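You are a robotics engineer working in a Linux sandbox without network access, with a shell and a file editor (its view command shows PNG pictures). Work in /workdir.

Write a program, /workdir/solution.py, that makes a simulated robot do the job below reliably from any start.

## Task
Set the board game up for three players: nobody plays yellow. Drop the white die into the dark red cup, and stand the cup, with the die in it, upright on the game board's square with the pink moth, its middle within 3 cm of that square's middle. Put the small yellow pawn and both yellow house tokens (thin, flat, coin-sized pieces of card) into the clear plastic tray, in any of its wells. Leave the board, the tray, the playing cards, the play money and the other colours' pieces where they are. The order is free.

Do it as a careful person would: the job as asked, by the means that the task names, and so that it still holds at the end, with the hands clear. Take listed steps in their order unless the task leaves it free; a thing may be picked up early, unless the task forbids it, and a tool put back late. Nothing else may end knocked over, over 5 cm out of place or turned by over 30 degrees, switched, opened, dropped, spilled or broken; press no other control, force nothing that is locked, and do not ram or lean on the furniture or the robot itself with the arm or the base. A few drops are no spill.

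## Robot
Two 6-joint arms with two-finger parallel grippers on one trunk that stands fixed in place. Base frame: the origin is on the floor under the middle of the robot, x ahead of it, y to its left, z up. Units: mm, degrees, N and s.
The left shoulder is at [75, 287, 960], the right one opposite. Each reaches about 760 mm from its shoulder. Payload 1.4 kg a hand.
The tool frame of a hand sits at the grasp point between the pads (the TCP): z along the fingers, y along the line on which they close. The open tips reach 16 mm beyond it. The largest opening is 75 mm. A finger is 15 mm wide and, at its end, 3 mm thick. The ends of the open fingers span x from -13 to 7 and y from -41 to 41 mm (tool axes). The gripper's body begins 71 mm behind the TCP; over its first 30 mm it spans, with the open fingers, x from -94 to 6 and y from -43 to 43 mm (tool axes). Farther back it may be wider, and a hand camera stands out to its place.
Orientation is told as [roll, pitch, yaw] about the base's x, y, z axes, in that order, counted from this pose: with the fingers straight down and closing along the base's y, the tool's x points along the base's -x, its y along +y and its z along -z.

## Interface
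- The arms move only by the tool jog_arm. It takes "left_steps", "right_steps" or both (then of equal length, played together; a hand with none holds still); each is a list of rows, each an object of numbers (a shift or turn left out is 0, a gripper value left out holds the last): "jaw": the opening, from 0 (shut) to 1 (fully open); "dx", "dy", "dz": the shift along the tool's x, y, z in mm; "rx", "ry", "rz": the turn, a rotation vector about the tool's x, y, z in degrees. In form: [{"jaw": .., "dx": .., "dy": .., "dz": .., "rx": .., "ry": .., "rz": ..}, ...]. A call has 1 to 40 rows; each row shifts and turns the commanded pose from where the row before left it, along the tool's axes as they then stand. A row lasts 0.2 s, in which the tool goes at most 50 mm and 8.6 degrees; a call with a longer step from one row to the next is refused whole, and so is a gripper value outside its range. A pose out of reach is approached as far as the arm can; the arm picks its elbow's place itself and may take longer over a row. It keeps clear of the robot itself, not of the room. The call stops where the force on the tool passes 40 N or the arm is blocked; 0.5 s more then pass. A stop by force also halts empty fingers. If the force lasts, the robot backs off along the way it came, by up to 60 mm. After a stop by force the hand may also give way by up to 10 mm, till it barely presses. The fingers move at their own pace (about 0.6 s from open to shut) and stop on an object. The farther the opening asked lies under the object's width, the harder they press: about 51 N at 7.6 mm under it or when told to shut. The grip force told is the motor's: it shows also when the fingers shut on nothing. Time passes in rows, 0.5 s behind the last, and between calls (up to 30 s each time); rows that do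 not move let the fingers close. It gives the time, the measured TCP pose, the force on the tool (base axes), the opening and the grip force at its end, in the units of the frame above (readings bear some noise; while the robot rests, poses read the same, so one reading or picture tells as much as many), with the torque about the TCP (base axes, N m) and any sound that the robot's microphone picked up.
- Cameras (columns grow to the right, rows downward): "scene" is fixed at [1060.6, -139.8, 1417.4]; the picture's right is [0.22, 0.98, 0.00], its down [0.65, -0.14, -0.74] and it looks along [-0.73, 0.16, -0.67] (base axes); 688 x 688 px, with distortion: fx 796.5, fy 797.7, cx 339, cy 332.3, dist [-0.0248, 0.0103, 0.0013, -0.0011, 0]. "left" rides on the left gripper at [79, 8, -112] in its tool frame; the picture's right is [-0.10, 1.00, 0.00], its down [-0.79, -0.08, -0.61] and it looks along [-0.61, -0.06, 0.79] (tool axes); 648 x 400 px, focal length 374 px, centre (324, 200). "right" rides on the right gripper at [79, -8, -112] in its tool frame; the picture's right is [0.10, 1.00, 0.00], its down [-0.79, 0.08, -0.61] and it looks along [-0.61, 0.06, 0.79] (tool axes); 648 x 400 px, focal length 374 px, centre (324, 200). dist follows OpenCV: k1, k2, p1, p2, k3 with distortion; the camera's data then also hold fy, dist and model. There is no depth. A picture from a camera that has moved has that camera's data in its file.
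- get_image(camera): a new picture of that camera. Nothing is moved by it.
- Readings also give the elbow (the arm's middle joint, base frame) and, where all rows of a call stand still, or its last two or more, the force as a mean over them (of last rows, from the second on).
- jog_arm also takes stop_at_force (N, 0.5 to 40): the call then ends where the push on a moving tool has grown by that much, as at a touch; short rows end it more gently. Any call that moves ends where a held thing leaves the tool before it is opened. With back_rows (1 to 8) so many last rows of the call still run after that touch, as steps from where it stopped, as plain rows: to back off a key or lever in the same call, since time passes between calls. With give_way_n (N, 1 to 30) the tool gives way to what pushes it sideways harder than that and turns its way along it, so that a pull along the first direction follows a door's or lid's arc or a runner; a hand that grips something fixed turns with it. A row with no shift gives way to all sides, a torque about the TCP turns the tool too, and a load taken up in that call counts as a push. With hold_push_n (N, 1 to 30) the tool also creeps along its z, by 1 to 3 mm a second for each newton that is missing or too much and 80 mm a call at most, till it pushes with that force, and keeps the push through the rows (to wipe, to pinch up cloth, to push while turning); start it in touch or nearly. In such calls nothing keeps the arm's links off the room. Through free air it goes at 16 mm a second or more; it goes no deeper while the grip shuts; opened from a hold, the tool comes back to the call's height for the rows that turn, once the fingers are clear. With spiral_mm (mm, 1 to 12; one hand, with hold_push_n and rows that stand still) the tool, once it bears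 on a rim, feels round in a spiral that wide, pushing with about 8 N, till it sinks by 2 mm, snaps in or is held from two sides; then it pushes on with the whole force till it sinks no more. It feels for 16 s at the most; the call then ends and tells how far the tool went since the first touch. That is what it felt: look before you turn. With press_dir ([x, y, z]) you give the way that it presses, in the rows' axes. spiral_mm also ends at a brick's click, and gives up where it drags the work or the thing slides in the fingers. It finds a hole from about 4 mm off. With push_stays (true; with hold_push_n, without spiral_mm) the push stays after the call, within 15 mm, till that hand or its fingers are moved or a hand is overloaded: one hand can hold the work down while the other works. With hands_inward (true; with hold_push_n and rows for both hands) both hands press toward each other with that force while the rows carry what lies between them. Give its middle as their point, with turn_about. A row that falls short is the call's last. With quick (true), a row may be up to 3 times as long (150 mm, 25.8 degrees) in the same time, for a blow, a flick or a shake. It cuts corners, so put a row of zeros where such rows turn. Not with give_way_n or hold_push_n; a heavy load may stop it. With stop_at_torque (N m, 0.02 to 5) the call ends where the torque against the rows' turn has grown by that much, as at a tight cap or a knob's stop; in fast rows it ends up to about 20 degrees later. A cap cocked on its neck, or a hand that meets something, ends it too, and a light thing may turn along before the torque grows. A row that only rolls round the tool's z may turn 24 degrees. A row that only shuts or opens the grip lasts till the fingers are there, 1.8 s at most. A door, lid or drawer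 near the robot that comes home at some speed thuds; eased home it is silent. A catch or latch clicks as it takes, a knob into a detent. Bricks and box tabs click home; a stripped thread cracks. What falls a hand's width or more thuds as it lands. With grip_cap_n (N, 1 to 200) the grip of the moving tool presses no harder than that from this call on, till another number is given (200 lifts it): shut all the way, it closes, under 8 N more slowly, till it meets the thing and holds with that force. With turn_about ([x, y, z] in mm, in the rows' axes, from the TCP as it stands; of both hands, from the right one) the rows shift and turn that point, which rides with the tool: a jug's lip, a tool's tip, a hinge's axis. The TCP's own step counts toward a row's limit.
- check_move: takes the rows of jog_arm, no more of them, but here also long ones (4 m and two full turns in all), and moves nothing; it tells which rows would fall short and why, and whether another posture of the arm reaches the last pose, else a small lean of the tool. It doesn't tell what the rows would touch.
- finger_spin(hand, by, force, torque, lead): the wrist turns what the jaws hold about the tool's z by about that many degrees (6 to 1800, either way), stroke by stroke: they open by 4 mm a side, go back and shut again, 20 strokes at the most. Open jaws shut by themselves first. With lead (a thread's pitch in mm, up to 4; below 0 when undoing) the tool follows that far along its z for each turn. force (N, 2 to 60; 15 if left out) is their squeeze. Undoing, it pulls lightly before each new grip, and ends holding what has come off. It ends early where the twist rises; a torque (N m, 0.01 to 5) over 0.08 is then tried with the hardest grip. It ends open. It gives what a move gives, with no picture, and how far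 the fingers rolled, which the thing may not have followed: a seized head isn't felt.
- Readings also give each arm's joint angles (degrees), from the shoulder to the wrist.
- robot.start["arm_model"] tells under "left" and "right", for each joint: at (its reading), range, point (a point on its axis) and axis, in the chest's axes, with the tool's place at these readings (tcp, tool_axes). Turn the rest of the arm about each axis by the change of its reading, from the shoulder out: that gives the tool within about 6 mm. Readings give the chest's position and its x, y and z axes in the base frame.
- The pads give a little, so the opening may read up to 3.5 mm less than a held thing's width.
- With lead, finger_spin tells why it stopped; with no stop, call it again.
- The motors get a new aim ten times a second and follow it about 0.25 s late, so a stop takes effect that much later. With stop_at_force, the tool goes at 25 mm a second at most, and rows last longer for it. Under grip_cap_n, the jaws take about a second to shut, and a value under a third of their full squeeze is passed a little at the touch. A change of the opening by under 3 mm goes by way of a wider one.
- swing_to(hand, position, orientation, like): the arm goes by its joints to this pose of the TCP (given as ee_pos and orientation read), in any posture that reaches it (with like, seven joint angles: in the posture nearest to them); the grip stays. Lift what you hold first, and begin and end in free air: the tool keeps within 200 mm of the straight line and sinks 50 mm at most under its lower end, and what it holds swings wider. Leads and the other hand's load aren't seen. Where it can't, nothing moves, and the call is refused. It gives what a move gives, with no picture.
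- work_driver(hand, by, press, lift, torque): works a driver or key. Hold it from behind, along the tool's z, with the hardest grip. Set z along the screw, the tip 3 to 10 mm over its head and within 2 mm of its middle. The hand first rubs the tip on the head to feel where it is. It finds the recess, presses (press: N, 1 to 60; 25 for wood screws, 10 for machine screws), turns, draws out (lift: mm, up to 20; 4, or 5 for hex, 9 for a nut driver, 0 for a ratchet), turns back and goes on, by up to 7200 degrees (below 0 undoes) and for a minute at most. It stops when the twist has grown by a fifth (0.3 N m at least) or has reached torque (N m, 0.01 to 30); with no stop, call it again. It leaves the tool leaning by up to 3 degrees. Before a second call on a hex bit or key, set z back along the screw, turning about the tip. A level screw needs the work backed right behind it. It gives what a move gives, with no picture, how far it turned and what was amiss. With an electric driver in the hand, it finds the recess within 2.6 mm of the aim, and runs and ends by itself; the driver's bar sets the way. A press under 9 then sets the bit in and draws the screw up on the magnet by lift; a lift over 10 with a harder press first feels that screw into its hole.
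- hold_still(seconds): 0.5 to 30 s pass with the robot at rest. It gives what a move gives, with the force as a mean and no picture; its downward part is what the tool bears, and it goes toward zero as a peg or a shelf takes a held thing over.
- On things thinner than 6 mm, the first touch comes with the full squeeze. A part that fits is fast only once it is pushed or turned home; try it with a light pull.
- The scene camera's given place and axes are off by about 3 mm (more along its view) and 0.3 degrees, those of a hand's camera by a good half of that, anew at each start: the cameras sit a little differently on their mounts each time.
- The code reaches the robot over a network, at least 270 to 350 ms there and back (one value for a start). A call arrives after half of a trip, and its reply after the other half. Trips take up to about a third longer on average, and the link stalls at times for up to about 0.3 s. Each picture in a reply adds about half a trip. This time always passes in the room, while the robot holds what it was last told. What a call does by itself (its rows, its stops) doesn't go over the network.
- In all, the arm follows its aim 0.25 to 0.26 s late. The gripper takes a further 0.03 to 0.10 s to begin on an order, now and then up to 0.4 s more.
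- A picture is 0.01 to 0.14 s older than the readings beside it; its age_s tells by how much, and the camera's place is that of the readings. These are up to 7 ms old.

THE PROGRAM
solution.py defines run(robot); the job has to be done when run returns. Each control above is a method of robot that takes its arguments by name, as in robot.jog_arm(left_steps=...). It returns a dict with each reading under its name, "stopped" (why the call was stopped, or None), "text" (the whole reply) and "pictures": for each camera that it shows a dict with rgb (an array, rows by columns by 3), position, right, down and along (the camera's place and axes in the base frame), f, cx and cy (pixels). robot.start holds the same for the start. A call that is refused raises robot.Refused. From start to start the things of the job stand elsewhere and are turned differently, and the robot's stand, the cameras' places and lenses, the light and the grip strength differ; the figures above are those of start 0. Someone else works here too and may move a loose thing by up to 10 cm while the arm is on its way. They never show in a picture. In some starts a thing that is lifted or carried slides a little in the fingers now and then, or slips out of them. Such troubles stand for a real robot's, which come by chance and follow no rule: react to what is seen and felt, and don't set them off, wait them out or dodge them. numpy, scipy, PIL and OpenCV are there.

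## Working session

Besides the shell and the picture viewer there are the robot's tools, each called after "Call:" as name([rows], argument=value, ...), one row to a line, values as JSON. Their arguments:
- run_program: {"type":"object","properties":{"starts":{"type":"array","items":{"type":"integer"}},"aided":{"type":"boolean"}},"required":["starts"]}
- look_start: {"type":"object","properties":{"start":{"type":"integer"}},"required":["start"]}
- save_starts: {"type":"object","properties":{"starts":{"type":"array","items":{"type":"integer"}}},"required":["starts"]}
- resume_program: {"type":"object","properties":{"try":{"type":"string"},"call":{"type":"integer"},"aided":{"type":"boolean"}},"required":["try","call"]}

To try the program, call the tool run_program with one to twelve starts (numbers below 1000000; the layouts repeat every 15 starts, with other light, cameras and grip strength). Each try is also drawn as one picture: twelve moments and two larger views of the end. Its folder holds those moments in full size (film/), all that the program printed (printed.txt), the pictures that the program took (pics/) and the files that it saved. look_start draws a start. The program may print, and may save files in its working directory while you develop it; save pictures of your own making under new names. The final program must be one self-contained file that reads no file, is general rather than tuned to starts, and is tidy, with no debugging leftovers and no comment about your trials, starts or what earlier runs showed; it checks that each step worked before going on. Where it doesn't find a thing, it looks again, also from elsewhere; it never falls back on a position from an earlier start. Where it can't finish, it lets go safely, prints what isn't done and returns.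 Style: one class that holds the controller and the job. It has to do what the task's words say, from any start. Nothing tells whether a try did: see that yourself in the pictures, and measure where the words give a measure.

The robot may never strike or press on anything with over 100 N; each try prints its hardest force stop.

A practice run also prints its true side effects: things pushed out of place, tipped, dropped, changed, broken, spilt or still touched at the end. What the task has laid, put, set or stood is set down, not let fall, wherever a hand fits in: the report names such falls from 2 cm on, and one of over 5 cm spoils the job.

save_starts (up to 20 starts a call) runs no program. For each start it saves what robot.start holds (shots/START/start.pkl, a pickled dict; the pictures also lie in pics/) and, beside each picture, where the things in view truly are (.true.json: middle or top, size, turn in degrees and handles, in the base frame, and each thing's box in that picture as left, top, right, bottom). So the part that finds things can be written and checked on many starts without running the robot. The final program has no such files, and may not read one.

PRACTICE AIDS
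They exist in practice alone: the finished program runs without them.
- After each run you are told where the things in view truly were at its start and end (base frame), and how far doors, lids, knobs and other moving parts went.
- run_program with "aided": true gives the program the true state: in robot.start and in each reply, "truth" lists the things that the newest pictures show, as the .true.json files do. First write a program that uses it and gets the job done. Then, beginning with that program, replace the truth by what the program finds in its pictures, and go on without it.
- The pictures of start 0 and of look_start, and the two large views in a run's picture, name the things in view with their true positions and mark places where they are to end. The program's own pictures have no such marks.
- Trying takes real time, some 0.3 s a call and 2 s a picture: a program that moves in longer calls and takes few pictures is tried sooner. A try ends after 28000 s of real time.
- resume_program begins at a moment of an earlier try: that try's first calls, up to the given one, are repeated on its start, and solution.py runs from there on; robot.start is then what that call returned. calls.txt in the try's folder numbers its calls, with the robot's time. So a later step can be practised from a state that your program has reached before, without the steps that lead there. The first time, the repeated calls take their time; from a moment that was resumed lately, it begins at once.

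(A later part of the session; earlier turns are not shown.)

```bash
cd /workdir; cat src/20_vision.py
```

```text
# ---------------------------------------------------------------- pictures

def make_view(picture):
    """A camera's place and its picture as lightness, yellowness and greenness.

    The three tones are logarithmic and counted from the table's grey, so that they
    depend little on the light and on the camera.
    """
    u, _, v = np.linalg.svd(np.array([picture[k] for k in ("right", "down", "along")]).T)
    red, green, blue = np.moveaxis(np.log(picture["rgb"].astype(np.float32) + 4), -1, 0)
    light = (red + green) / 2
    tone = np.dstack([light, light - blue, green - red])
    grey = tone[(np.abs(tone[..., 1]) < 0.35) & (np.abs(tone[..., 2]) < 0.2)]
    if len(grey):
        tone -= np.median(grey[grey[:, 0] >= np.percentile(grey[:, 0], 88) - 0.4], 0)
    lens = np.array([[picture["f"], 0, picture["cx"]],
                     [0, picture.get("fy", picture["f"]), picture["cy"]], [0, 0, 1]])
    return SimpleNamespace(place=np.array(picture["position"], float), axes=u @ v, lens=lens,
                           dist=np.array(picture.get("dist", np.zeros(5)), float),
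                           tone=tone, clear=np.ones(light.shape, np.uint8), stripe_x=-np.inf)


def moved(view, pivot, error):
    """The view after a turn (error[:3]) about a pivot and a shift (error[3:])."""
    rotation = turn(error[:3])
    place = pivot + rotation @ (view.place - pivot) + error[3:]
    return SimpleNamespace(**{**vars(view), "axes": rotation @ view.axes, "place": place})


def project(view, points):
    """Pixels of points; those far outside the field of view land outside the picture."""
    q = (np.asarray(points, float) - view.place) @ view.axes
    x, y = np.moveaxis(np.clip(q[..., :2] / np.maximum(q[..., 2:], 1), -2, 2), -1, 0)
    k1, k2, p1, p2, k3 = view.dist
    r2 = np.minimum(x * x + y * y, 1.5)
    gain = 1 + r2 * (k1 + r2 * (k2 + r2 * k3))
    bent = np.stack([x * gain + 2 * p1 * x * y + p2 * (r2 + 2 * x * x),
                     y * gain + p1 * (r2 + 2 * y * y) + 2 * p2 * x * y], -1)
    return bent * np.diag(view.lens)[:2] + view.lens[:2, 2]


def hide(view, solid, margin=3):
    """Marks the part of the picture that a convex solid covers."""
    hull = cv2.convexHull(np.round(project(view, solid)).astype(np.int32))
    cv2.fillConvexPoly(view.clear, hull, 0)
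    cv2.polylines(view.clear, [hull], True, 0, 2 * margin + 1)


def sample(view, points):
    """The tones at a grid of points, and which of the points are in clear sight."""
    pixels = project(view, points).astype(np.float32)
    steep = distance(points, view.place) < 1.7 * (view.place[2] - points[..., 2])
    seen = steep & (cv2.remap(view.clear, pixels, None, cv2.INTER_NEAREST) > 0)
    tone = cv2.remap(view.tone, pixels, None, cv2.INTER_LINEAR, borderMode=cv2.BORDER_REPLICATE)
    return tone, seen


def top_view(view, area, z, step, angle=0.0):
    """The picture laid onto the level plane z, over an area (middle, half sizes)."""
    middle, half = area
    spans = [np.arange(-round(h / step), round(h / step) + 1) * step for h in half]
    local = np.stack(np.meshgrid(*spans, indexing="ij"), -1)
    xy = np.asarray(middle)[:2] + local @ plane_turn(angle).T
    tone, seen = sample(view, at_height(xy, z))
    return SimpleNamespace(xy=xy, local=local, seen=seen, step=step, light=tone[..., 0], yellow=tone[..., 1],
                           green=tone[..., 2], on_stripe=xy[..., 0] > view.stripe_x - 5)


def around(xy, half):
    return np.asarray(xy)[:2], (half, half)


def ring_mean(top, values, inner, outer):
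    """For every point of a top view, the mean of what is seen in a ring around it."""
    n = int(np.ceil(outer / top.step))
    radius = np.hypot(*np.mgrid[-n:n + 1, -n:n + 1]) * top.step
    ring = np.clip((outer - radius) / top.step + 0.5, 0, 1)
    if inner:
        ring *= np.clip((radius - inner) / top.step + 0.5, 0, 1)
    ring = (ring / ring.sum()).astype(np.float32)
    seen = top.seen.astype(np.float32)
    share = cv2.filter2D(seen, -1, ring, borderType=cv2.BORDER_CONSTANT)
    total = cv2.filter2D(seen * values.astype(np.float32), -1, ring, borderType=cv2.BORDER_CONSTANT)
    return total / np.maximum(share, 0.05)


def peaks(score, least, spacing):
    """Indices of the local maxima above a least score, some pixels apart, the best first."""
    maxima = np.argwhere((score > least) & (score >= ndimage.maximum_filter(score, 2 * spacing + 1)))
    found = []
    for index in sorted(map(tuple, maxima), key=lambda index: -score[index]):
        if all(distance(index, other) > spacing for other in found):
            found.append(index)
    return found


def disc(radius):
    return cv2.getStructuringElement(cv2.MORPH_ELLIPSE, (2 * round(radius) + 1,) * 2)


def spots_filled(image, reach):
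    """The image with its dark spots filled in, up to a radius in pixels; dark lines stay."""
    ends = [np.round(reach + np.outer((-reach, reach), heading(angle))).astype(int) for angle in range(0, 180, 30)]
    strokes = [cv2.line(np.zeros((2 * reach + 1,) * 2, np.uint8), *map(tuple, pair), 1) for pair in ends]
    return np.min([cv2.morphologyEx(image, cv2.MORPH_CLOSE, stroke) for stroke in strokes], 0)


def printed(top):
    """Where the colour is neither the table's grey nor that of its yellow stripe."""
    off_colour = np.abs(top.green + 0.125 * np.maximum(top.yellow, 0)) > 0.11
    return off_colour | (top.yellow > 1.25) | (top.yellow < -0.45)


def clutter(top, inner, outer):
    """For every point of a top view, how much of a ring around it is not bare table."""
    return ring_mean(top, printed(top) | (top.yellow > 0.4) & ~top.on_stripe, inner, outer)


def blobs(top, mask):
    """Yields the connected parts of a mask that are wholly in sight: pixels and middle index."""
    count, labels, stats, middles = cv2.connectedComponentsWithStats(mask.astype(np.uint8))
    cut = set(labels[~ndimage.minimum_filter(top.seen, 5, mode="constant")])
    for label in set(range(1, count)) - cut:
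        if 15 < stats[label, cv2.CC_STAT_AREA] * top.step ** 2 < 600:
            yield labels == label, tuple(np.round(middles[label][::-1]).astype(int))


def find_tokens(view, area, z=TABLE_Z + 1):
    """Middles of the yellow house tokens: a green roof in a yellow disc with an orange ring."""
    top = top_view(view, area, z, 1.0)
    roof = ring_mean(top, top.green, 0, 4.5) - ring_mean(top, top.green, 7, 9.5)
    yellow = ring_mean(top, (top.yellow > 0.15) & (np.abs(top.green) < 0.27), 6, 9.5)
    plain = clutter(top, 14, 22) < 0.3
    whole = ndimage.minimum_filter(top.seen, 15)
    found = []
    for index in peaks(roof * (yellow > 0.8) * plain * whole, 0.09, 12)[:8]:
        xy, score, house_is_pale = fit_token(view, top.xy[index], z)
        if score + roof[index] > 0.35 and house_is_pale:
            found.append(SimpleNamespace(xy=xy, yaw=0.0, score=score + roof[index]))
    return sorted(found, key=lambda token: -token.score)


def fit_token(view, xy, z):
    """Fits a token's rim and ring around a point: its middle, the fit, and whether the house is pale."""
    top = top_view(view, around(xy, 22), z, 0.4)
    rim = ring_mean(top, top.yellow, 5.5, 10.5) - ring_mean(top, top.yellow, 10.5, 13)
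    ring = (ring_mean(top, top.green, 6, 7.5) + ring_mean(top, top.green, 9.5, 11)) / 2 \
        - ring_mean(top, top.green, 7.8, 9.2)
    score = np.where(distance(top.xy, xy) < 5, np.maximum(rim, 0) + 3 * ring, -1)
    best = np.unravel_index(score.argmax(), score.shape)
    radius = distance(top.xy, top.xy[best])
    house_is_pale = np.median(top.yellow[radius < 4]) < np.median(top.yellow[np.abs(radius - 6.5) < 1])
    return top.xy[best], score[best], house_is_pale


def find_perched_tokens(view, area):
    """Tokens whose size in the picture tells that they lie as high as the top of the tray's walls."""
    z = TABLE_Z + TRAY_HEIGHT + 1

    def fit(token, lower):
        ray = at_height(token.xy, z) - view.place
        return fit_token(view, token.xy - lower * ray[:2] / ray[2], z - lower)[1]

    return [token for token in find_tokens(view, area, z)
            if max(fit(token, -5), fit(token, 0)) > max(fit(token, lower) for lower in (12, 18, 25)) + 0.1]


def find_upended_tokens(view, area):
    """Yellowish slivers on the bare grey table, as a token shows that stands on its edge."""
    top = top_view(view, area, TABLE_Z + TOKEN_RADIUS, 0.7)
    plain = (clutter(top, 22, 30) < 0.15) & (ring_mean(top, top.on_stripe, 0, 20) < 0.01)
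    return [SimpleNamespace(xy=top.xy[blob].mean(0), yaw=0.0, score=1.0)
            for blob, index in blobs(top, ndimage.binary_closing(top.yellow > 0.22, np.ones((3, 3))))
            if plain[index] and 14 < np.hypot(*np.ptp(top.xy[blob], axis=0)) < 50]


def pawn_colour(top):
    """From 0 to 1: yellower than the ground and close to solid lemon, which tokens lack."""
    ground = np.where(top.on_stripe, 1.1, 0.5)
    lemon = (top.yellow > ground) & (top.green < 0.25) & (top.yellow + 4 * top.green > 0.9)
    core = cv2.erode(lemon.astype(np.uint8), disc(1.6 / top.step))
    yellow = np.clip((top.yellow - ground) / 0.6 + 0.5, 0, 1) * cv2.dilate(core, disc(5.0 / top.step))
    return ndimage.grey_closing(yellow, round(2.8 / top.step))


def find_pawns(view, area):
    """The yellow pawn: a small, deep lemon blob of the pawn's outline."""
    top = top_view(view, area, TABLE_Z + PAWN_AXIS_HEIGHT, 0.7)
    plain = clutter(top, 19, 27) < 0.3
    found = [fit_pawn(view, top.xy[index]) for blob, index in blobs(top, pawn_colour(top) > 0.5)
             if plain[index] and blob.sum() * top.step ** 2 > 80]
    return sorted((pawn for pawn in found if pawn.score > 0.6), key=lambda pawn: -pawn.score)


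def pawn_solids(xy, yaw):
    """The lying pawn's cone and head; the yaw points from its foot to its head."""
    ring = heading(np.arange(0, 360, 30)).T
    cone = [(along, *(radius * point)) for along, radius in ((-13, 6.2), (5, 2)) for point in ring]
    head = [(9.3 + 3.7 * np.sin(arc), *(3.7 * np.cos(arc) * point))
            for arc in np.linspace(-1.4, 1.4, 5) for point in ring]
    lying = turn([0, 0, yaw]) @ turn([0, 6, 0])
    return [np.array(part) @ lying.T + at_height(xy, TABLE_Z + 4.8) for part in (cone, head)]


def fit_pawn(view, xy):
    """Fits the pawn's outline to the yellow around a point; the score is their overlap."""
    step, z = 0.4, TABLE_Z + PAWN_AXIS_HEIGHT
    top = top_view(view, around(xy, 22), z, step)
    yellow = pawn_colour(top)

    def overlap(guess):
        drawn = np.zeros(yellow.shape, np.uint8)
        for solid in pawn_solids(guess[:2], guess[2]):
            rays = solid - view.place
            shadow = view.place[:2] + rays[:, :2] * (z - view.place[2]) / rays[:, 2:]
            corners = np.round((shadow - top.xy[0, 0])[:, ::-1] / step * 16).astype(np.int32)
            cv2.fillConvexPoly(drawn, cv2.convexHull(corners), 1, shift=4)
        shared = yellow[drawn > 0].sum()
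        return shared / (drawn.sum() + yellow[radius < 17].sum() - shared)

    radius = distance(top.xy, xy)
    start = max((np.r_[xy + 2.5 * heading(yaw), yaw] for yaw in range(0, 360, 15)), key=overlap)
    best = minimize(lambda guess: -overlap(guess), start, method="Nelder-Mead", options={
        "initial_simplex": start + np.vstack([np.zeros(3), np.diag([1.5, 1.5, 8])]), "xatol": 0.2, "fatol": 0.002})
    return SimpleNamespace(xy=best.x[:2], yaw=best.x[2], score=-best.fun)


def find_dice(view, area):
    """Middle and turn of the die: a small cluster of dark pips on white, on plain ground."""
    top = top_view(view, area, TABLE_Z + DIE_SIDE / 2, 0.7)
    lightness = np.minimum(top.light, cv2.medianBlur(top.light, 5) + 0.2)
    filled = spots_filled(lightness, 7)
    pips = np.clip(filled - lightness - 0.05, 0, 0.5) * (filled > -1.6) * (top.yellow < 0.5)
    cluster = ring_mean(top, pips, 0, 8) - 2 * ring_mean(top, pips, 16, 28)
    white = ring_mean(top, (top.yellow > 0.35) | (np.abs(top.green) > 0.15), 0, 7) < 0.3
    plain = clutter(top, 14, 28) < 0.3
    whole = ndimage.minimum_filter(top.seen, 19)
    found = [fit_die(view, top.xy[index]) for index in peaks(cluster * white * plain * whole, 0.017, 14)[:10]]
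    return sorted((die for die in found if die.score > 0.75 and die.depth > 0.18), key=lambda die: -die.score)


def fit_die(view, xy):
    """Matches each face of a die, at each turn, around a point; depth is how dark the pips are."""
    step, z = 0.4, TABLE_Z + DIE_SIDE
    local = np.moveaxis(np.mgrid[-15:16, -15:16], 0, -1) * step
    inside = np.hypot(*local.T) < 6.0
    slopes = np.linalg.qr(np.column_stack([np.ones(inside.sum()), local[inside]]))[0]
    blur = 0.6 * np.linalg.norm(at_height(xy, z) - view.place) / view.lens[0, 0] / step
    faces = [(face, yaw) for face in DIE_FACES for yaw in range(0, 180 if len(face) in (2, 3, 6) else 90, 5)]
    patterns = []
    for face, yaw in faces:
        spots = 3.1 * np.array(face) @ plane_turn(yaw).T
        white = distance(local[:, :, None], spots).min(-1) > (2.2 if len(face) == 1 else 1.25)
        patterns.append(cv2.GaussianBlur(white.astype(np.float32), (0, 0), blur)[inside])
    top = top_view(view, around(xy, 18), z, step)
    windows = np.lib.stride_tricks.sliding_window_view(np.exp(top.light), inside.shape)[..., inside]
    windows = np.minimum(windows / windows.mean(-1, keepdims=True), 1.35)
    windows, patterns = (rows - rows @ slopes @ slopes.T for rows in (windows, np.array(patterns)))
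    sizes = np.linalg.norm(patterns, axis=1)
    along = windows @ patterns.T / sizes
    handicap = [0.25 if len(face) == 1 else 0.1 if len(face) < 4 else 0 for face, _ in faces]
    scores = along / (np.linalg.norm(windows, axis=-1, keepdims=True) + 1e-3) - handicap
    row, column, which = np.unravel_index(scores.argmax(), scores.shape)
    return SimpleNamespace(xy=top.xy[row + 15, column + 15], yaw=float(faces[which][1]),
                           score=scores.max(), depth=along[row, column, which] / sizes[which])


def cup_outline(xy, foot_z=TABLE_Z):
    circle = heading(np.arange(0, 360, 10)).T
    return np.vstack([at_height(xy + CUP_RIM_RADIUS * circle, foot_z + CUP_HEIGHT),
                      at_height(xy + CUP_FOOT_RADIUS * circle, foot_z)])


def dark_red(light, yellow, green):
    return (light - green / 2 < -0.6) & (green < -0.2) & (yellow > -0.1)


def find_cups(view, area):
    """Middle of the upright dark red cup, from a fit of its outline."""
    top = top_view(view, area, TABLE_Z + CUP_HEIGHT / 2, 2.0)
    filled = ring_mean(top, dark_red(top.light, top.yellow, top.green), 0, 34) * top.seen
    index = np.unravel_index(filled.argmax(), filled.shape)
    if filled[index] < 0.4:
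        return []
    light, yellow, green = np.moveaxis(cv2.GaussianBlur(view.tone, (0, 0), 0.7), -1, 0)
    red = dark_red(light, yellow, green) | (light < -0.8) & (green < -0.1) & (yellow > -0.15)
    votes = (ndimage.binary_fill_holes(ndimage.binary_closing(red, np.ones((5, 5)))) - 0.5) * view.clear

    def covered(xy):
        drawn = np.zeros(votes.shape, np.uint8)
        corners = np.round(project(view, cup_outline(xy)) * 16).astype(np.int32)
        return cv2.fillConvexPoly(drawn, cv2.convexHull(corners), 1, shift=4) > 0

    start = top.xy[index]
    xy = minimize(lambda xy: -votes[covered(xy)].sum(), start, method="Nelder-Mead",
                  options={"initial_simplex": start + [[0, 0], [6, 0], [0, 6]], "xatol": 0.1, "fatol": 5}).x
    inside = covered(xy) & (view.clear > 0)
    rim_seen = sample(view, cup_outline(xy)[None, :36])[1].mean()
    score = 2 * votes[inside].mean() if inside.any() else 0
    return [SimpleNamespace(xy=xy, yaw=0.0, score=score)] if score > 0.45 and rim_seen > 0.6 else []


def shows_die_in_cup(view, near):
    """Whether a pale spot of the die's size shows on the floor of the cup."""
    for cup in find_cups(view, around(near, 120)):
        top = top_view(view, around(cup.xy, 45), TABLE_Z + CUP_FLOOR + DIE_SIDE, 0.7)
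        light = ndimage.grey_closing(cv2.GaussianBlur(top.light, (0, 0), 1), 7)
        pale = cv2.erode(light + spots_filled(-light, 18), disc(4))
        return bool((pale * top.seen)[distance(top.xy, cup.xy) < CUP_FOOT_RADIUS - 2].max() > 0.2)
    return False


def find_moths(view, area):
    """Middle of the pink moth's square: a large pink figure with an orange label, beside a red square."""
    top = top_view(view, area, TABLE_Z + 1, 1.0)
    pink = (top.green < -0.11) & (top.yellow < 0) & (top.light > -1.7) & top.seen
    red = (top.green < -0.42) & (top.yellow > 0.1) & (top.yellow < -0.8 * top.green) \
        & (top.light - top.green / 2 > -0.6)
    orange = (top.green < -0.25) & (top.yellow > -1.1 * top.green)
    neighbours = (np.abs(ring_mean(top, red, 26, 48) - 0.15) < 0.1) & (ring_mean(top, orange, 20, 38) > 0.07)
    score = ring_mean(top, pink, 0, 20) * neighbours * top.seen
    index = np.unravel_index(score.argmax(), score.shape)
    if score[index] < 0.33 or not top.seen[distance(top.xy, top.xy[index]) < 26].all():
        return []
    xy = top.xy[pink & (distance(top.xy, top.xy[index]) < 24)].mean(0)
    return [SimpleNamespace(xy=xy, yaw=0.0, score=score[index])]


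def on_board(moth, xy, margin=0):
    return (np.abs(xy - moth - np.mean(BOARD_CORNERS, 0)) - margin < np.ptp(BOARD_CORNERS, axis=0) / 2).all(-1)


def board_marks(view, moth):
    """Places and descriptions of the distinct spots on and around the board."""
    top = top_view(view, around(moth + np.mean(BOARD_CORNERS, 0), 300), TABLE_Z + 1, 1.0)
    grey = np.clip(200 + 80 * top.light, 0, 255).astype(np.uint8)
    points, looks = cv2.SIFT_create().detectAndCompute(grey, ndimage.minimum_filter(top.seen, 9).astype(np.uint8))
    places = np.array([top.xy[0, 0] + point.pt[::-1] for point in points]).reshape(-1, 2)
    return SimpleNamespace(moth=moth, places=places, looks=looks)


def follow_moth(view, before):
    """Where the moth's square is while it is covered, from how the board's print has moved."""
    now = board_marks(view, before.moth)
    if min(len(now.places), len(before.places)) < 15:
        return []
    offsets, usable = before.places - before.moth, on_board(before.moth, before.places)
    pairs = [first for first, second in cv2.BFMatcher().knnMatch(before.looks, now.looks, k=2)
             if first.distance < 0.75 * second.distance and usable[first.queryIdx]]
    if len(pairs) < 15:
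        return []
    motion, agree = cv2.estimateAffinePartial2D(offsets[[pair.queryIdx for pair in pairs]],
                                                now.places[[pair.trainIdx for pair in pairs]])
    return [SimpleNamespace(xy=motion[:, 2], yaw=0.0, score=1.0)] if agree.sum() >= 15 else []


def find_trays(view, area):
    """Middle and turn of the clear tray, from the faint lines of its rim and dividers."""
    rough = fit_tray(view, area, 3.0, np.arange(0, 180, 3.0))
    tray = fit_tray(view, around(rough.xy, 170), 1.5, rough.yaw + np.arange(-3, 3.5, 1.0))
    return [tray] if tray.score > 0.5 else []


def fit_tray(view, area, step, yaws):
    fine = 0.75
    top = top_view(view, area, TABLE_Z + TRAY_HEIGHT, fine)
    usable = ndimage.minimum_filter(top.seen & ~printed(top) & (top.light > -0.8), 3)
    smooth = cv2.GaussianBlur(top.light, (0, 0), 0.8)
    along_x, along_y = cv2.Sobel(smooth, -1, 0, 1) / 8, cv2.Sobel(smooth, -1, 1, 0) / 8
    weight = usable / (along_x ** 2 + along_y ** 2 + 0.006 ** 2)
    grain = np.dstack([(along_x ** 2 - along_y ** 2) * weight, 2 * along_x * along_y * weight])
    skip = round(step / fine)
    grain = cv2.GaussianBlur(grain, (0, 0), 0.75 * skip)[::skip, ::skip]
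    pivot = (np.array(grain.shape[1::-1]) - 1) / 2
    size = int(np.hypot(*grain.shape[:2]))
    wide, long, divider, corners, thick = (round(length / step) for length in (*TRAY_HALF, TRAY_DIVIDER, 14, 4))

    def line(values, box, rows, columns):
        mean = np.clip(cv2.blur(values, box[::-1], borderType=cv2.BORDER_CONSTANT), 0.02, None)
        return np.roll(np.sqrt(mean), (-rows, -columns), (0, 1))

    best = SimpleNamespace(score=0.0)
    for yaw in yaws:
        warp = cv2.getRotationMatrix2D(tuple(pivot), -yaw, 1)
        warp[:, 2] += size / 2 - pivot
        across = cv2.warpAffine(grain @ heading(2 * yaw).astype(np.float32), warp, (size, size))
        rim = sum(line(across, (1, 2 * long - corners), side * wide, 0)
                  + line(-across, (2 * wide - corners, 1), 0, side * long) for side in (-1, 1))
        for side, flip in ((1, 0), (-1, 180)):
            score = (rim + line(-across, (2 * wide - corners, thick), 0, side * divider)
                     + line(across, (thick, long + divider - corners), 0, side * (divider - long) // 2)) / 6
            row, column = np.unravel_index(score.argmax(), score.shape)
            if score[row, column] > best.score:
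                offset = cv2.invertAffineTransform(warp) @ [column, row, 1]
                best = SimpleNamespace(xy=top.xy[0, 0] + offset[::-1] * step, yaw=yaw + flip,
                                       score=score[row, column])
    return best


def find_border(view, kind):
    """Two points on the table's near edge or on that of its yellow stripe, or None."""
    (x, y), (depth, width) = WORK_AREA
    grid = np.stack(np.meshgrid(np.arange(x - depth, x + depth, 0.5),
                                np.arange(y - width, y + width, 2.0), indexing="ij"), -1)
    tone, seen = sample(view, at_height(grid, TABLE_Z))
    top = SimpleNamespace(light=tone[..., 0], yellow=tone[..., 1], green=tone[..., 2])
    values = top.yellow if kind == "stripe" else np.minimum(top.light, 0)
    values, plain, seen = (cv2.blur(image.astype(np.float32), (4, 1))[:, ::4]
                           for image in (values, ~printed(top), seen))
    rise = ndimage.gaussian_filter1d(values, 2.5, axis=0, order=1)
    mean = ndimage.uniform_filter1d(values, 20, axis=0)
    before, after = np.roll(mean, 18, 0), np.roll(mean, -18, 0)
    if kind == "stripe":
        likely = (np.abs(before) < 0.3) & (np.abs(after - 0.8) < 0.35)
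    else:
        likely = (after > -0.55) & (after - before > 0.35)
    likely &= (ndimage.minimum_filter1d(seen, 25, axis=0) > 0.99) & (np.roll(plain, -12, 0) > 0.5)
    rise = np.where(likely, rise, 0)
    rows = rise.argmax(0)
    points = grid[:, ::4][rows, np.arange(len(rows))][rise.max(0) > 0.015]
    if len(points) < 8:
        return None
    pairs = [(a, b) for a in points[::2] for b in points[1::3] if b[1] - a[1] > 40]
    fits = [np.abs(points[:, 0] - a[0] - (points[:, 1] - a[1]) * (b[0] - a[0]) / (b[1] - a[1])) < 1.2
            for a, b in pairs if abs(b[0] - a[0]) < 0.4 * (b[1] - a[1])]
    points = points[max(fits, key=np.sum)] if fits else points[:0]
    if len(points) < 8:
        return None
    ends = points[:, 1].mean() + points[:, 1].std() * np.array([-1, 1])
    return np.column_stack([np.polyval(np.polyfit(points[:, 1], points[:, 0], 1), ends), ends])
```

```bash
cd /workdir; cat src/30_kinds.py
```

```text
# ---------------------------------------------------------------- the kinds of things

def kind_of_thing(find, sure, seen_at, noise, half, radius, top):
    """A kind's finder, the score that an unexpected find needs, the height at which it is seen,
    how well it is located from half a metre away, and its room: a rounded box up to its top."""
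    return SimpleNamespace(find=find, sure=sure, seen_at=seen_at, noise=noise, half=half, radius=radius, top=top)


def grip_of_thing(opening, force, widths, over, holds, pitch=0, pitch_cost=0.6, shut=0):
    """The opening to come down with, the squeeze, the openings that mean that it is held, the
    height at which the tips clear it, the ways to hold it (the hand's turn against the thing,
    the point along the thing's x, a cost), the best pitch, the cost of each degree off it, and
    the opening to shut to."""
    return SimpleNamespace(opening=opening, force=force, widths=widths, over=over, holds=holds,
                           pitch=pitch, pitch_cost=pitch_cost, shut=shut)


PERCHED, UPENDED = "token on the tray's wall", "upended token"
KINDS = {
    "cup": kind_of_thing(find_cups, 0.6, CUP_HEIGHT / 2, 3.5, (0, 0), CUP_RIM_RADIUS, CUP_HEIGHT),
    "moth": kind_of_thing(find_moths, 0.35, 1.0, 3.0, (0, 0), 20.0, -np.inf),
    "tray": kind_of_thing(find_trays, 0.55, TRAY_HEIGHT, 3.0, TRAY_HALF, 0.0, TRAY_HEIGHT),
    PERCHED: kind_of_thing(find_perched_tokens, 0.6, TRAY_HEIGHT + 1, 1.5, (0, 0), TOKEN_RADIUS, TRAY_HEIGHT + 1),
    "token": kind_of_thing(find_tokens, 0.42, 1.0, 0.8, (0, 0), TOKEN_RADIUS, 1.0),
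    "pawn": kind_of_thing(find_pawns, 0.7, PAWN_AXIS_HEIGHT, 1.5, (8, 0), 6.5, 13.0),
    "die": kind_of_thing(find_dice, 0.78, DIE_SIDE, 1.2, (5, 5), 2.0, DIE_SIDE),
    UPENDED: kind_of_thing(find_upended_tokens, 0.0, TOKEN_RADIUS, 4.0, (0, 0), TOKEN_RADIUS, 2 * TOKEN_RADIUS),
}
LARGE_KINDS = ("cup", "moth", "tray")
FOR_THE_TRAY = {"token": 2, "pawn": 1}
BORDER_NOISE = {"stripe": 0.7, "edge": 1.2}

ALL_ROUND = [(angle, 0, 0) for angle in range(0, 360, 15)]
ALONG_THE_EDGE = [(angle, 0, 8 * heading(angle)[1] ** 2) for angle, _, _ in ALL_ROUND]
GRIPS = {
    # By its rim. The fingers stop just under its width, so that a miss does not squeeze it upright.
    "token": grip_of_thing(38, 18, (17.8, 23), 13, ALONG_THE_EDGE, pitch_cost=2, shut=15),
    # By its faces it is too thin to show in the opening; a look into the tray tells whether it came along.
    UPENDED: grip_of_thing(46, 12, (-5, 23), 26, ALONG_THE_EDGE),
    # End to end, or across the rim of its foot: squeezed on its cone, the pawn shoots out.
    "pawn": grip_of_thing(42, 10, (8, 29), 17, [(90, 0, 0), (270, 0, 0), (0, -11, 6), (180, -11, 6)]),
    "die": grip_of_thing(34, 15, (8, 20), 17, ALL_ROUND[::6], pitch=-8),
    "cup": grip_of_thing(FULL_OPENING, 20, (50, 67), 36, ALL_ROUND, pitch=-18),
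}
SHUT_FINGERS = SimpleNamespace(opening=0, over=17)
CRAMPED = 30.0                          # a token nearer to the tray than this leaves the open fingers no room
SLIDES = {"token": 40.0, PERCHED: 22.0}  # how far it is slid then: away from the tray, or into a well
SLIDING_LAG = 16.0                      # how far a hand trails its command while it slides something
LIKE_POSES = (40, 40, 40, 15, 15, 45)   # poses that differ by less are apt to fail alike
SEATING_DEPTH = 20.0                    # commanded under the table to press with about 12 N
SEATING_TORQUE = 0.13                   # N m; more than this, and only one fingertip bears
HELD_RIM = (-9.0, 0.0, -14.0)           # the middle of the held cup's rim in tool axes
```

```bash
cd /workdir; sed -n 1,380p src/40_ctrl.py
```

```text
class BoardGameSetter:
    """The controller and the job.

    The hands and the scene camera truly lie somewhat off their readings.  One Kalman
    filter holds these errors together with the places of the things and of the table's
    borders; every picture updates it, and all poses are planned as true poses.
    """

    def __init__(self, robot):
        self.robot = robot
        self.reading = robot.start
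        self.command = {hand: self.read_pose(hand) for hand in HANDS}
        self.state, self.covariance = np.zeros(0), np.zeros((0, 0))
        self.error_slots = {"scene": self.add_unknowns([0.3] * 3 + [3.5] * 3)}
        for hand in HANDS:
            self.error_slots[hand] = self.add_unknowns(
                [1.4] * 6 + [0.6] * 3 + [3, 3, 2] + [1.5] * 6 + [0.8] * 3 + HAND_PLAY)
        self.borders = {kind: self.add_unknowns([500, 0.2]) for kind in BORDER_NOISE}
        self.things = []
        self.mirages = []           # what only the scene camera saw and a close look did not
        self.board = None           # the board's print as the scene camera saw it when the moth was found
        self.looks = 0
        self.busy = None            # the hand that is out of its parking place
        self.load = None
        self.approach = None        # the hand and pose that were last aimed at a thing
        self.spoilt = []            # the approaches that ended in a setback
        self.die_released = False
        self.die_in_cup = False

    # ------------------------------------------------------------ estimation

    def add_unknowns(self, spreads, values=0.0):
        slots = np.arange(len(spreads)) + len(self.state)
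        self.state = np.pad(self.state, (0, len(spreads)))
        self.covariance = np.pad(self.covariance, (0, len(spreads)))
        self.state[slots] = values
        self.covariance[slots, slots] = np.square(spreads)
        return slots

    def surprise(self, rows, miss, noise):
        """How many standard deviations a measurement lies off its prediction."""
        spread = rows @ self.covariance @ rows.T + noise ** 2 * np.eye(len(miss))
        return np.sqrt(miss @ np.linalg.solve(spread, miss))

    def absorb(self, rows, miss, noise):
        spread = rows @ self.covariance @ rows.T + noise ** 2 * np.eye(len(miss))
        gain = self.covariance @ rows.T @ np.linalg.inv(spread)
        self.state = self.state + gain @ miss
        self.covariance = self.covariance - gain @ spread @ gain.T

    def read_pose(self, hand):
        return np.r_[self.reading[hand + "_ee_pos"], self.reading[hand + "_orientation"]].astype(float)

    def error_basis(self, camera):
        """Maps the filter's state to the present turn and shift error of a camera or hand."""
        basis = np.zeros((6, len(self.state)))
        if camera == "scene":
            basis[:, self.error_slots[camera]] = np.eye(6)
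        else:
            x, y, pitch = (self.read_pose(camera)[[0, 1, 4]] - [430, 0, 0]) / [200, 200, 20]
            axes = joint_axes(self.robot.start["arm_model"][camera], self.reading[camera + "_joint angles"])
            tilt, shift = np.hsplit(np.eye(6), 2)
            basis[:, self.error_slots[camera]] = np.hstack(
                [tilt @ axes.T, np.eye(6), x * shift, y * shift, pitch * tilt, np.eye(6)])
        return basis

    def error(self, camera):
        return self.error_basis(camera) @ self.state

    def true_pose(self, hand):
        return disturbed(self.read_pose(hand), self.error(hand))

    def corrected(self, shot):
        return moved(shot.view, shot.pivot, self.error(shot.camera))

    def sighting(self, shot, ray, z):
        """Where a ray (camera axes) meets the plane z, and how that depends on the state."""
        view = self.corrected(shot)
        ray = view.axes @ ray
        point = view.place + ray * (z - view.place[2]) / ray[2]
        motion = np.hstack([np.radians(np.cross(np.eye(3), point - shot.pivot).T), np.eye(3)])
        onto_plane = np.column_stack([np.eye(2), -ray[:2] / ray[2]])
        return point[:2], onto_plane @ motion @ self.error_basis(shot.camera)

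    # ------------------------------------------------------------ what lies where

    def add_thing(self, kind, xy):
        thing = SimpleNamespace(kind=kind, slots=self.add_unknowns([200, 200], xy), yaw=0.0,
                                score=0.0, seen_by=set(), last_look=0)
        self.things.append(thing)
        return thing

    def forget(self, thing):
        """Forgets a thing; a tray that has moved has taken its contents along."""
        self.things = [other for other in self.things if other is not thing and not (
            other.kind in FOR_THE_TRAY and thing.kind == "tray" and self.inside(thing, self.place_of(other)))]

    def dismiss(self, thing):
        """Forgets a thing; if it is small and no hand has seen it, the scene camera is not believed again."""
        self.forget(thing)
        if thing.seen_by == {"scene"} and thing.kind not in LARGE_KINDS:
            self.mirages.append(thing)

    def unsettle(self, thing, spread):
        self.covariance[thing.slots, thing.slots] += spread ** 2

    def place_of(self, thing):
        return self.state[thing.slots]

    def border_x(self, kind, y):
        offset, slope = self.state[self.borders[kind]]
        return offset + slope * y

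    def every(self, *kinds):
        return [thing for thing in self.things if thing.kind in kinds]

    def inside(self, tray, xy, margin=0):
        return (np.abs((xy - self.place_of(tray)) @ plane_turn(tray.yaw)) - margin < TRAY_HALF).all()

    def in_tray(self, xy, margin=0):
        return any(self.inside(tray, xy, margin) for tray in self.every("tray"))

    def is_stowed(self, thing):
        return thing.kind in FOR_THE_TRAY and self.in_tray(self.place_of(thing))

    def all_stowed(self, kind):
        things = self.every(kind)
        return len(things) >= FOR_THE_TRAY.get(kind, np.inf) and all(map(self.is_stowed, things))

    def loose(self, kind):
        """The known things of a kind, but for those that are already in the tray."""
        things = [thing for thing in self.every(kind) if not self.is_stowed(thing)]
        if kind == "token" and not self.all_stowed(kind):
            return self.every(PERCHED) or things or self.every(UPENDED)
        return things

    def known(self, kind, near=None):
        """The likeliest loose thing of a kind, or the one nearest to a place."""
        if not self.loose(kind):
            raise Setback(f"no {kind} is in sight")
        if near is None:
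            return max(self.loose(kind), key=lambda thing: (len(thing.seen_by), thing.score))
        return min(self.loose(kind), key=lambda thing: distance(self.place_of(thing), near))

    def clearance(self, points, ignore=None):
        """The least gap between a set of points (or each of many sets) and the known things."""
        least = np.full(points.shape[:-2], np.inf)
        for thing in self.things:
            if thing is ignore:
                continue
            kind = KINDS[thing.kind]
            local = (points[..., :2] - self.place_of(thing)) @ plane_turn(thing.yaw)
            gap = np.linalg.norm(np.maximum(np.abs(local) - kind.half, 0), axis=-1) - kind.radius
            for middle, half in WELLS if thing.kind == "tray" else []:
                gap = np.maximum(gap, (half - np.abs(local - middle)).min(-1))
            least = np.minimum(least, np.maximum(gap, points[..., 2] - TABLE_Z - kind.top).min(-1))
        return least

    # ------------------------------------------------------------ looking

    def shoot(self, camera):
        view = make_view(self.robot.get_image(camera=camera)["pictures"][camera])
        self.looks += 1
        if camera == "scene":
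            return SimpleNamespace(camera=camera, view=view, pivot=view.place)
        pose = self.read_pose(camera)
        for solid in hand_solids(self.opening(camera)):
            hide(view, in_base(pose, solid))
        play = self.error_slots[camera][-6:]
        self.state[play] = 0
        self.covariance[play] = self.covariance[:, play] = 0
        self.covariance[play, play] = np.square(HAND_PLAY)
        return SimpleNamespace(camera=camera, view=view, pivot=pose[:3])

    def note_borders(self, shot):
        for kind, slots in self.borders.items():
            view = self.corrected(shot)
            points = find_border(view, kind)
            for ray in [] if points is None else (at_height(points, TABLE_Z) - view.place) @ view.axes:
                (x, y), rows = self.sighting(shot, ray, TABLE_Z)
                rows = -rows[:1]
                rows[0, slots] = 1, y
                miss = np.array([x - self.border_x(kind, y)])
                if self.surprise(rows, miss, BORDER_NOISE[kind]) < 4:
                    self.absorb(rows, miss, BORDER_NOISE[kind])

    def is_mimicked(self, kind, xy):
        """Whether a find lies where the board's print, or a token seen at a wrong height, would look like it."""
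        if kind == "token":
            return any(distance(self.place_of(token), xy) < 35 for token in self.every(PERCHED))
        return kind in ("die", UPENDED) and any(on_board(self.place_of(moth), xy, 8) for moth in self.every("moth"))

    def plausible(self, camera, kind, xy):
        """Whether a find lies on the table and is neither a known mirage nor something else."""
        others = [mirage for mirage in self.mirages if camera == "scene" and mirage.kind == kind]
        if kind == PERCHED:
            return self.in_tray(xy, 10)
        if (kind == UPENDED or (kind, camera) == ("die", "scene")) and self.in_tray(xy, 10):
            return False
        if kind == UPENDED:
            others += self.every(*FOR_THE_TRAY)
        return xy[0] > self.border_x("edge", xy[1]) - 10 and not self.is_mimicked(kind, xy) and all(
            distance(self.place_of(other), xy) > (25 if kind == UPENDED else 12) for other in others)

    def finds(self, shot, kind, area):
        view = self.corrected(shot)
        followed = (kind, shot.camera) == ("moth", "scene") and self.board and follow_moth(view, self.board)
        found = followed or KINDS[kind].find(view, area)
        return view, [find for find in found if self.plausible(shot.camera, kind, find.xy)]

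    def note_things(self, shot, kind, area):
        """Enters what a picture shows of one kind of thing, and forgets what is gone."""
        view, finds = self.finds(shot, kind, area)
        seen, unseen = [], self.every(kind)
        for thing in unseen:
            self.unsettle(thing, 0.3)
        for found in finds:
            z = TABLE_Z + KINDS[kind].seen_at
            ray = (at_height(found.xy, z) - view.place) @ view.axes
            z += TRAY_FLOOR * (kind in FOR_THE_TRAY and self.in_tray(found.xy))
            noise = KINDS[kind].noise * np.clip(np.linalg.norm(ray) / 500, 0.5, 1.2)

            def compare(known):
                xy, rows = self.sighting(shot, ray, z)
                rows = -rows
                rows[[0, 1], known.slots] = 1
                return rows, xy - self.place_of(known), noise

            thing = min(unseen, key=lambda known: self.surprise(*compare(known)), default=None)
            if thing is None or self.surprise(*compare(thing)) > 3.5:
                if found.score < KINDS[kind].sure:
                    continue
                thing = self.add_thing(kind, found.xy)
            seen.append(thing)
            unseen = [other for other in unseen if other is not thing]
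            self.absorb(*compare(thing))
            if shot.camera != "scene" or thing.seen_by <= {"scene"} or kind == "tray":
                thing.yaw, thing.score = found.yaw, found.score
            thing.seen_by.add(shot.camera)
            thing.last_look = self.looks
        for thing in unseen:
            xy = self.place_of(thing)
            replaced = any(kind in LARGE_KINDS or distance(self.place_of(other), xy) < 19 for other in seen)
            if replaced or self.is_mimicked(kind, xy):
                self.forget(thing)
            elif self.should_show(shot, thing):
                (self.forget if shot.camera == "scene" else self.dismiss)(thing)

    def should_show(self, shot, thing):
        """Whether a picture would show a thing to be picked if that were still in its place."""
        if thing.kind in ("moth", "tray") or self.is_stowed(thing):
            return False
        xy, kind = self.place_of(thing), KINDS[thing.kind]
        if shot.camera == "scene":
            fair = not self.busy and "scene" in thing.seen_by
        else:
            fair = not self.load and distance(xy, shot.pivot) < (50 if thing.kind == "cup" else 90)
        patch = top_view(self.corrected(shot), around(xy, max(kind.radius, 16)), TABLE_Z + kind.top, 2.0)
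        return fair and patch.seen.all()

    def look(self, camera, kinds=None):
        """Takes a picture and enters what it shows; the tray is left to the scene camera, heights to the hands."""
        shot = self.shoot(camera)
        self.note_borders(shot)
        shot.view.stripe_x = self.border_x("stripe", 0)
        area = WORK_AREA if camera == "scene" else around(shot.pivot, 220)
        for kind in kinds or [kind for kind in KINDS if kind != (PERCHED if camera == "scene" else "tray")]:
            self.note_things(shot, kind, area)
            for thing in self.every(kind):
                if kind == "cup":
                    hide(self.corrected(shot), cup_outline(self.place_of(thing)))
                elif kind == "moth" and camera == "scene":
                    self.board = self.board or board_marks(self.corrected(shot), self.place_of(thing))
                    hide(self.corrected(shot), at_height(self.place_of(thing) + BOARD_CORNERS, TABLE_Z))

    def search(self, kind):
        """Unless a thing of a kind is known, the hands look for it along the table."""
        for x, pitch in ((0, 0), (70, -18)):
            for y in (10, 190, -170, 370, -330, 500):
                if self.loose(kind) or self.all_stowed(kind):
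                    return
                hand = "left" if y > 0 else "right"
                self.travel(hand, np.array([self.border_x("edge", y) + x, y, SEARCH_Z, 0, pitch, 0]), FULL_OPENING)
                self.look(hand, ["tray"] if kind == "tray" else None)

    # ------------------------------------------------------------ moving

    def opening(self, hand):
        return self.reading[hand + "_width"]

    def jog(self, hand, commands, opening=None, stride=30.0, rest=1, **options):
        """Takes the commanded pose through some poses, in straight lines."""
        path = [self.command[hand]]
        for pose in commands:
            change = pose - path[-1]
            count = max(np.linalg.norm(change[:3]) / stride, np.abs(change[3:]).sum() / 7, 1)
            path += list(np.linspace(path[-1], pose, int(np.ceil(count)) + 1)[1:])
        path += [path[-1]] * rest
        rows = []
        for start, end in zip(path, path[1:]):
            back = tool_axes(start).T
            twist = Rotation.from_matrix(back @ tool_axes(end)).as_rotvec(degrees=True)
            step = np.r_[back @ (end - start)[:3], twist]
            rows.append(dict(zip(("dx", "dy", "dz", "rx", "ry", "rz"), step.tolist())))
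        if opening is not None:
            rows[0]["jaw"] = float(np.clip(opening / FULL_OPENING, 0, 1))
        for first in range(0, len(rows), 40):
            self.reading = self.robot.jog_arm(**{hand + "_steps": rows[first:first + 40]}, **options)
            trouble = self.reading["stopped"] or next((key for key in self.reading if "out of reach" in key), None)
            if trouble:
                self.command[hand] = self.read_pose(hand)
                raise Setback(f"a move ended early: {trouble}")
        self.command[hand] = path[-1]

    def go(self, hand, *poses, **options):
        """A free move through true poses; it ends some millimetres off."""
        self.jog(hand, [disturbed(pose, -self.error(hand)) for pose in poses], **options)

    def steer(self, hand, pose, stride):
        """A short move to a true pose that also makes up for the arm's present lag."""
        self.jog(hand, [self.command[hand] + pose - self.true_pose(hand)], stride=stride)

    def grip(self, hand, opening, **options):
        self.jog(hand, [self.command[hand]], opening, rest=5, **options)

    def rise(self, hand, z):
        pose = self.true_pose(hand)
        if pose[2] < z - SAG:
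            self.go(hand, at_least(pose, z + SAG), stride=15, rest=0)

    def travel(self, hand, pose, opening=None):
        """Takes a hand to a pose by a way above all things, the other hand being parked."""
        if self.busy != hand:
            self.withdraw()
        self.busy = hand
        self.rise(hand, TRAVEL_Z)
        self.go(hand, at_least(pose, TRAVEL_Z), opening=opening, rest=int(pose[2] >= TRAVEL_Z))
        if pose[2] < TRAVEL_Z:
            self.go(hand, pose, stride=15)

    def lag(self, hand):
        """How far a hand stands above its command; the soft arm presses with a third of a N per mm."""
        return self.read_pose(hand)[2] - self.command[hand][2]

    def lower(self, hand, pose, over):
        """The last stretch down, slowly; tells whether the hand got there."""
        self.steer(hand, raised(pose, over), stride=6)
        for _ in range(4):
            self.steer(hand, pose, stride=5)
            if self.true_pose(hand)[2] < pose[2] + 3 or self.lag(hand) > 14:
                break
        return self.true_pose(hand)[2] < pose[2] + 7

    def touch_down(self, hand):
        """Sinks in small steps until the hand no longer follows."""
        for _ in range(5):
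            height = self.read_pose(hand)[2]
            self.jog(hand, [raised(self.command[hand], -5)], stride=5)
            if height - self.read_pose(hand)[2] < 2.2 and self.lag(hand) > 10:
                return

    def seat_tips(self, hand):
        """Presses a hand on the table, rolls it until both fingertips bear, and eases off so that they can slide."""
        lag = self.lag(hand)
        self.jog(hand, [pressing(hand, raised(self.command[hand], lag), lag + SEATING_DEPTH)], stride=8)
        sides = set()
        for _ in range(4):
            torque = tool_axes(self.read_pose(hand))[:, 0] @ self.reading[hand + "_wrist_torque"]
            if abs(torque) < SEATING_TORQUE or len(sides) > 1:
                break
            sides.add(np.sign(torque))
            self.jog(hand, [self.command[hand] - [0, 0, 0, np.sign(torque) / len(sides), 0, 0]], rest=2)
        self.jog(hand, [pressing(hand, self.command[hand], -SEATING_DEPTH - 2)], stride=8)

    def park(self, hand):
        pose = PARK[hand]
        self.reading = self.robot.swing_to(hand=hand, position=pose[:3].tolist(), orientation=pose[3:].tolist())
        self.command[hand] = pose
```

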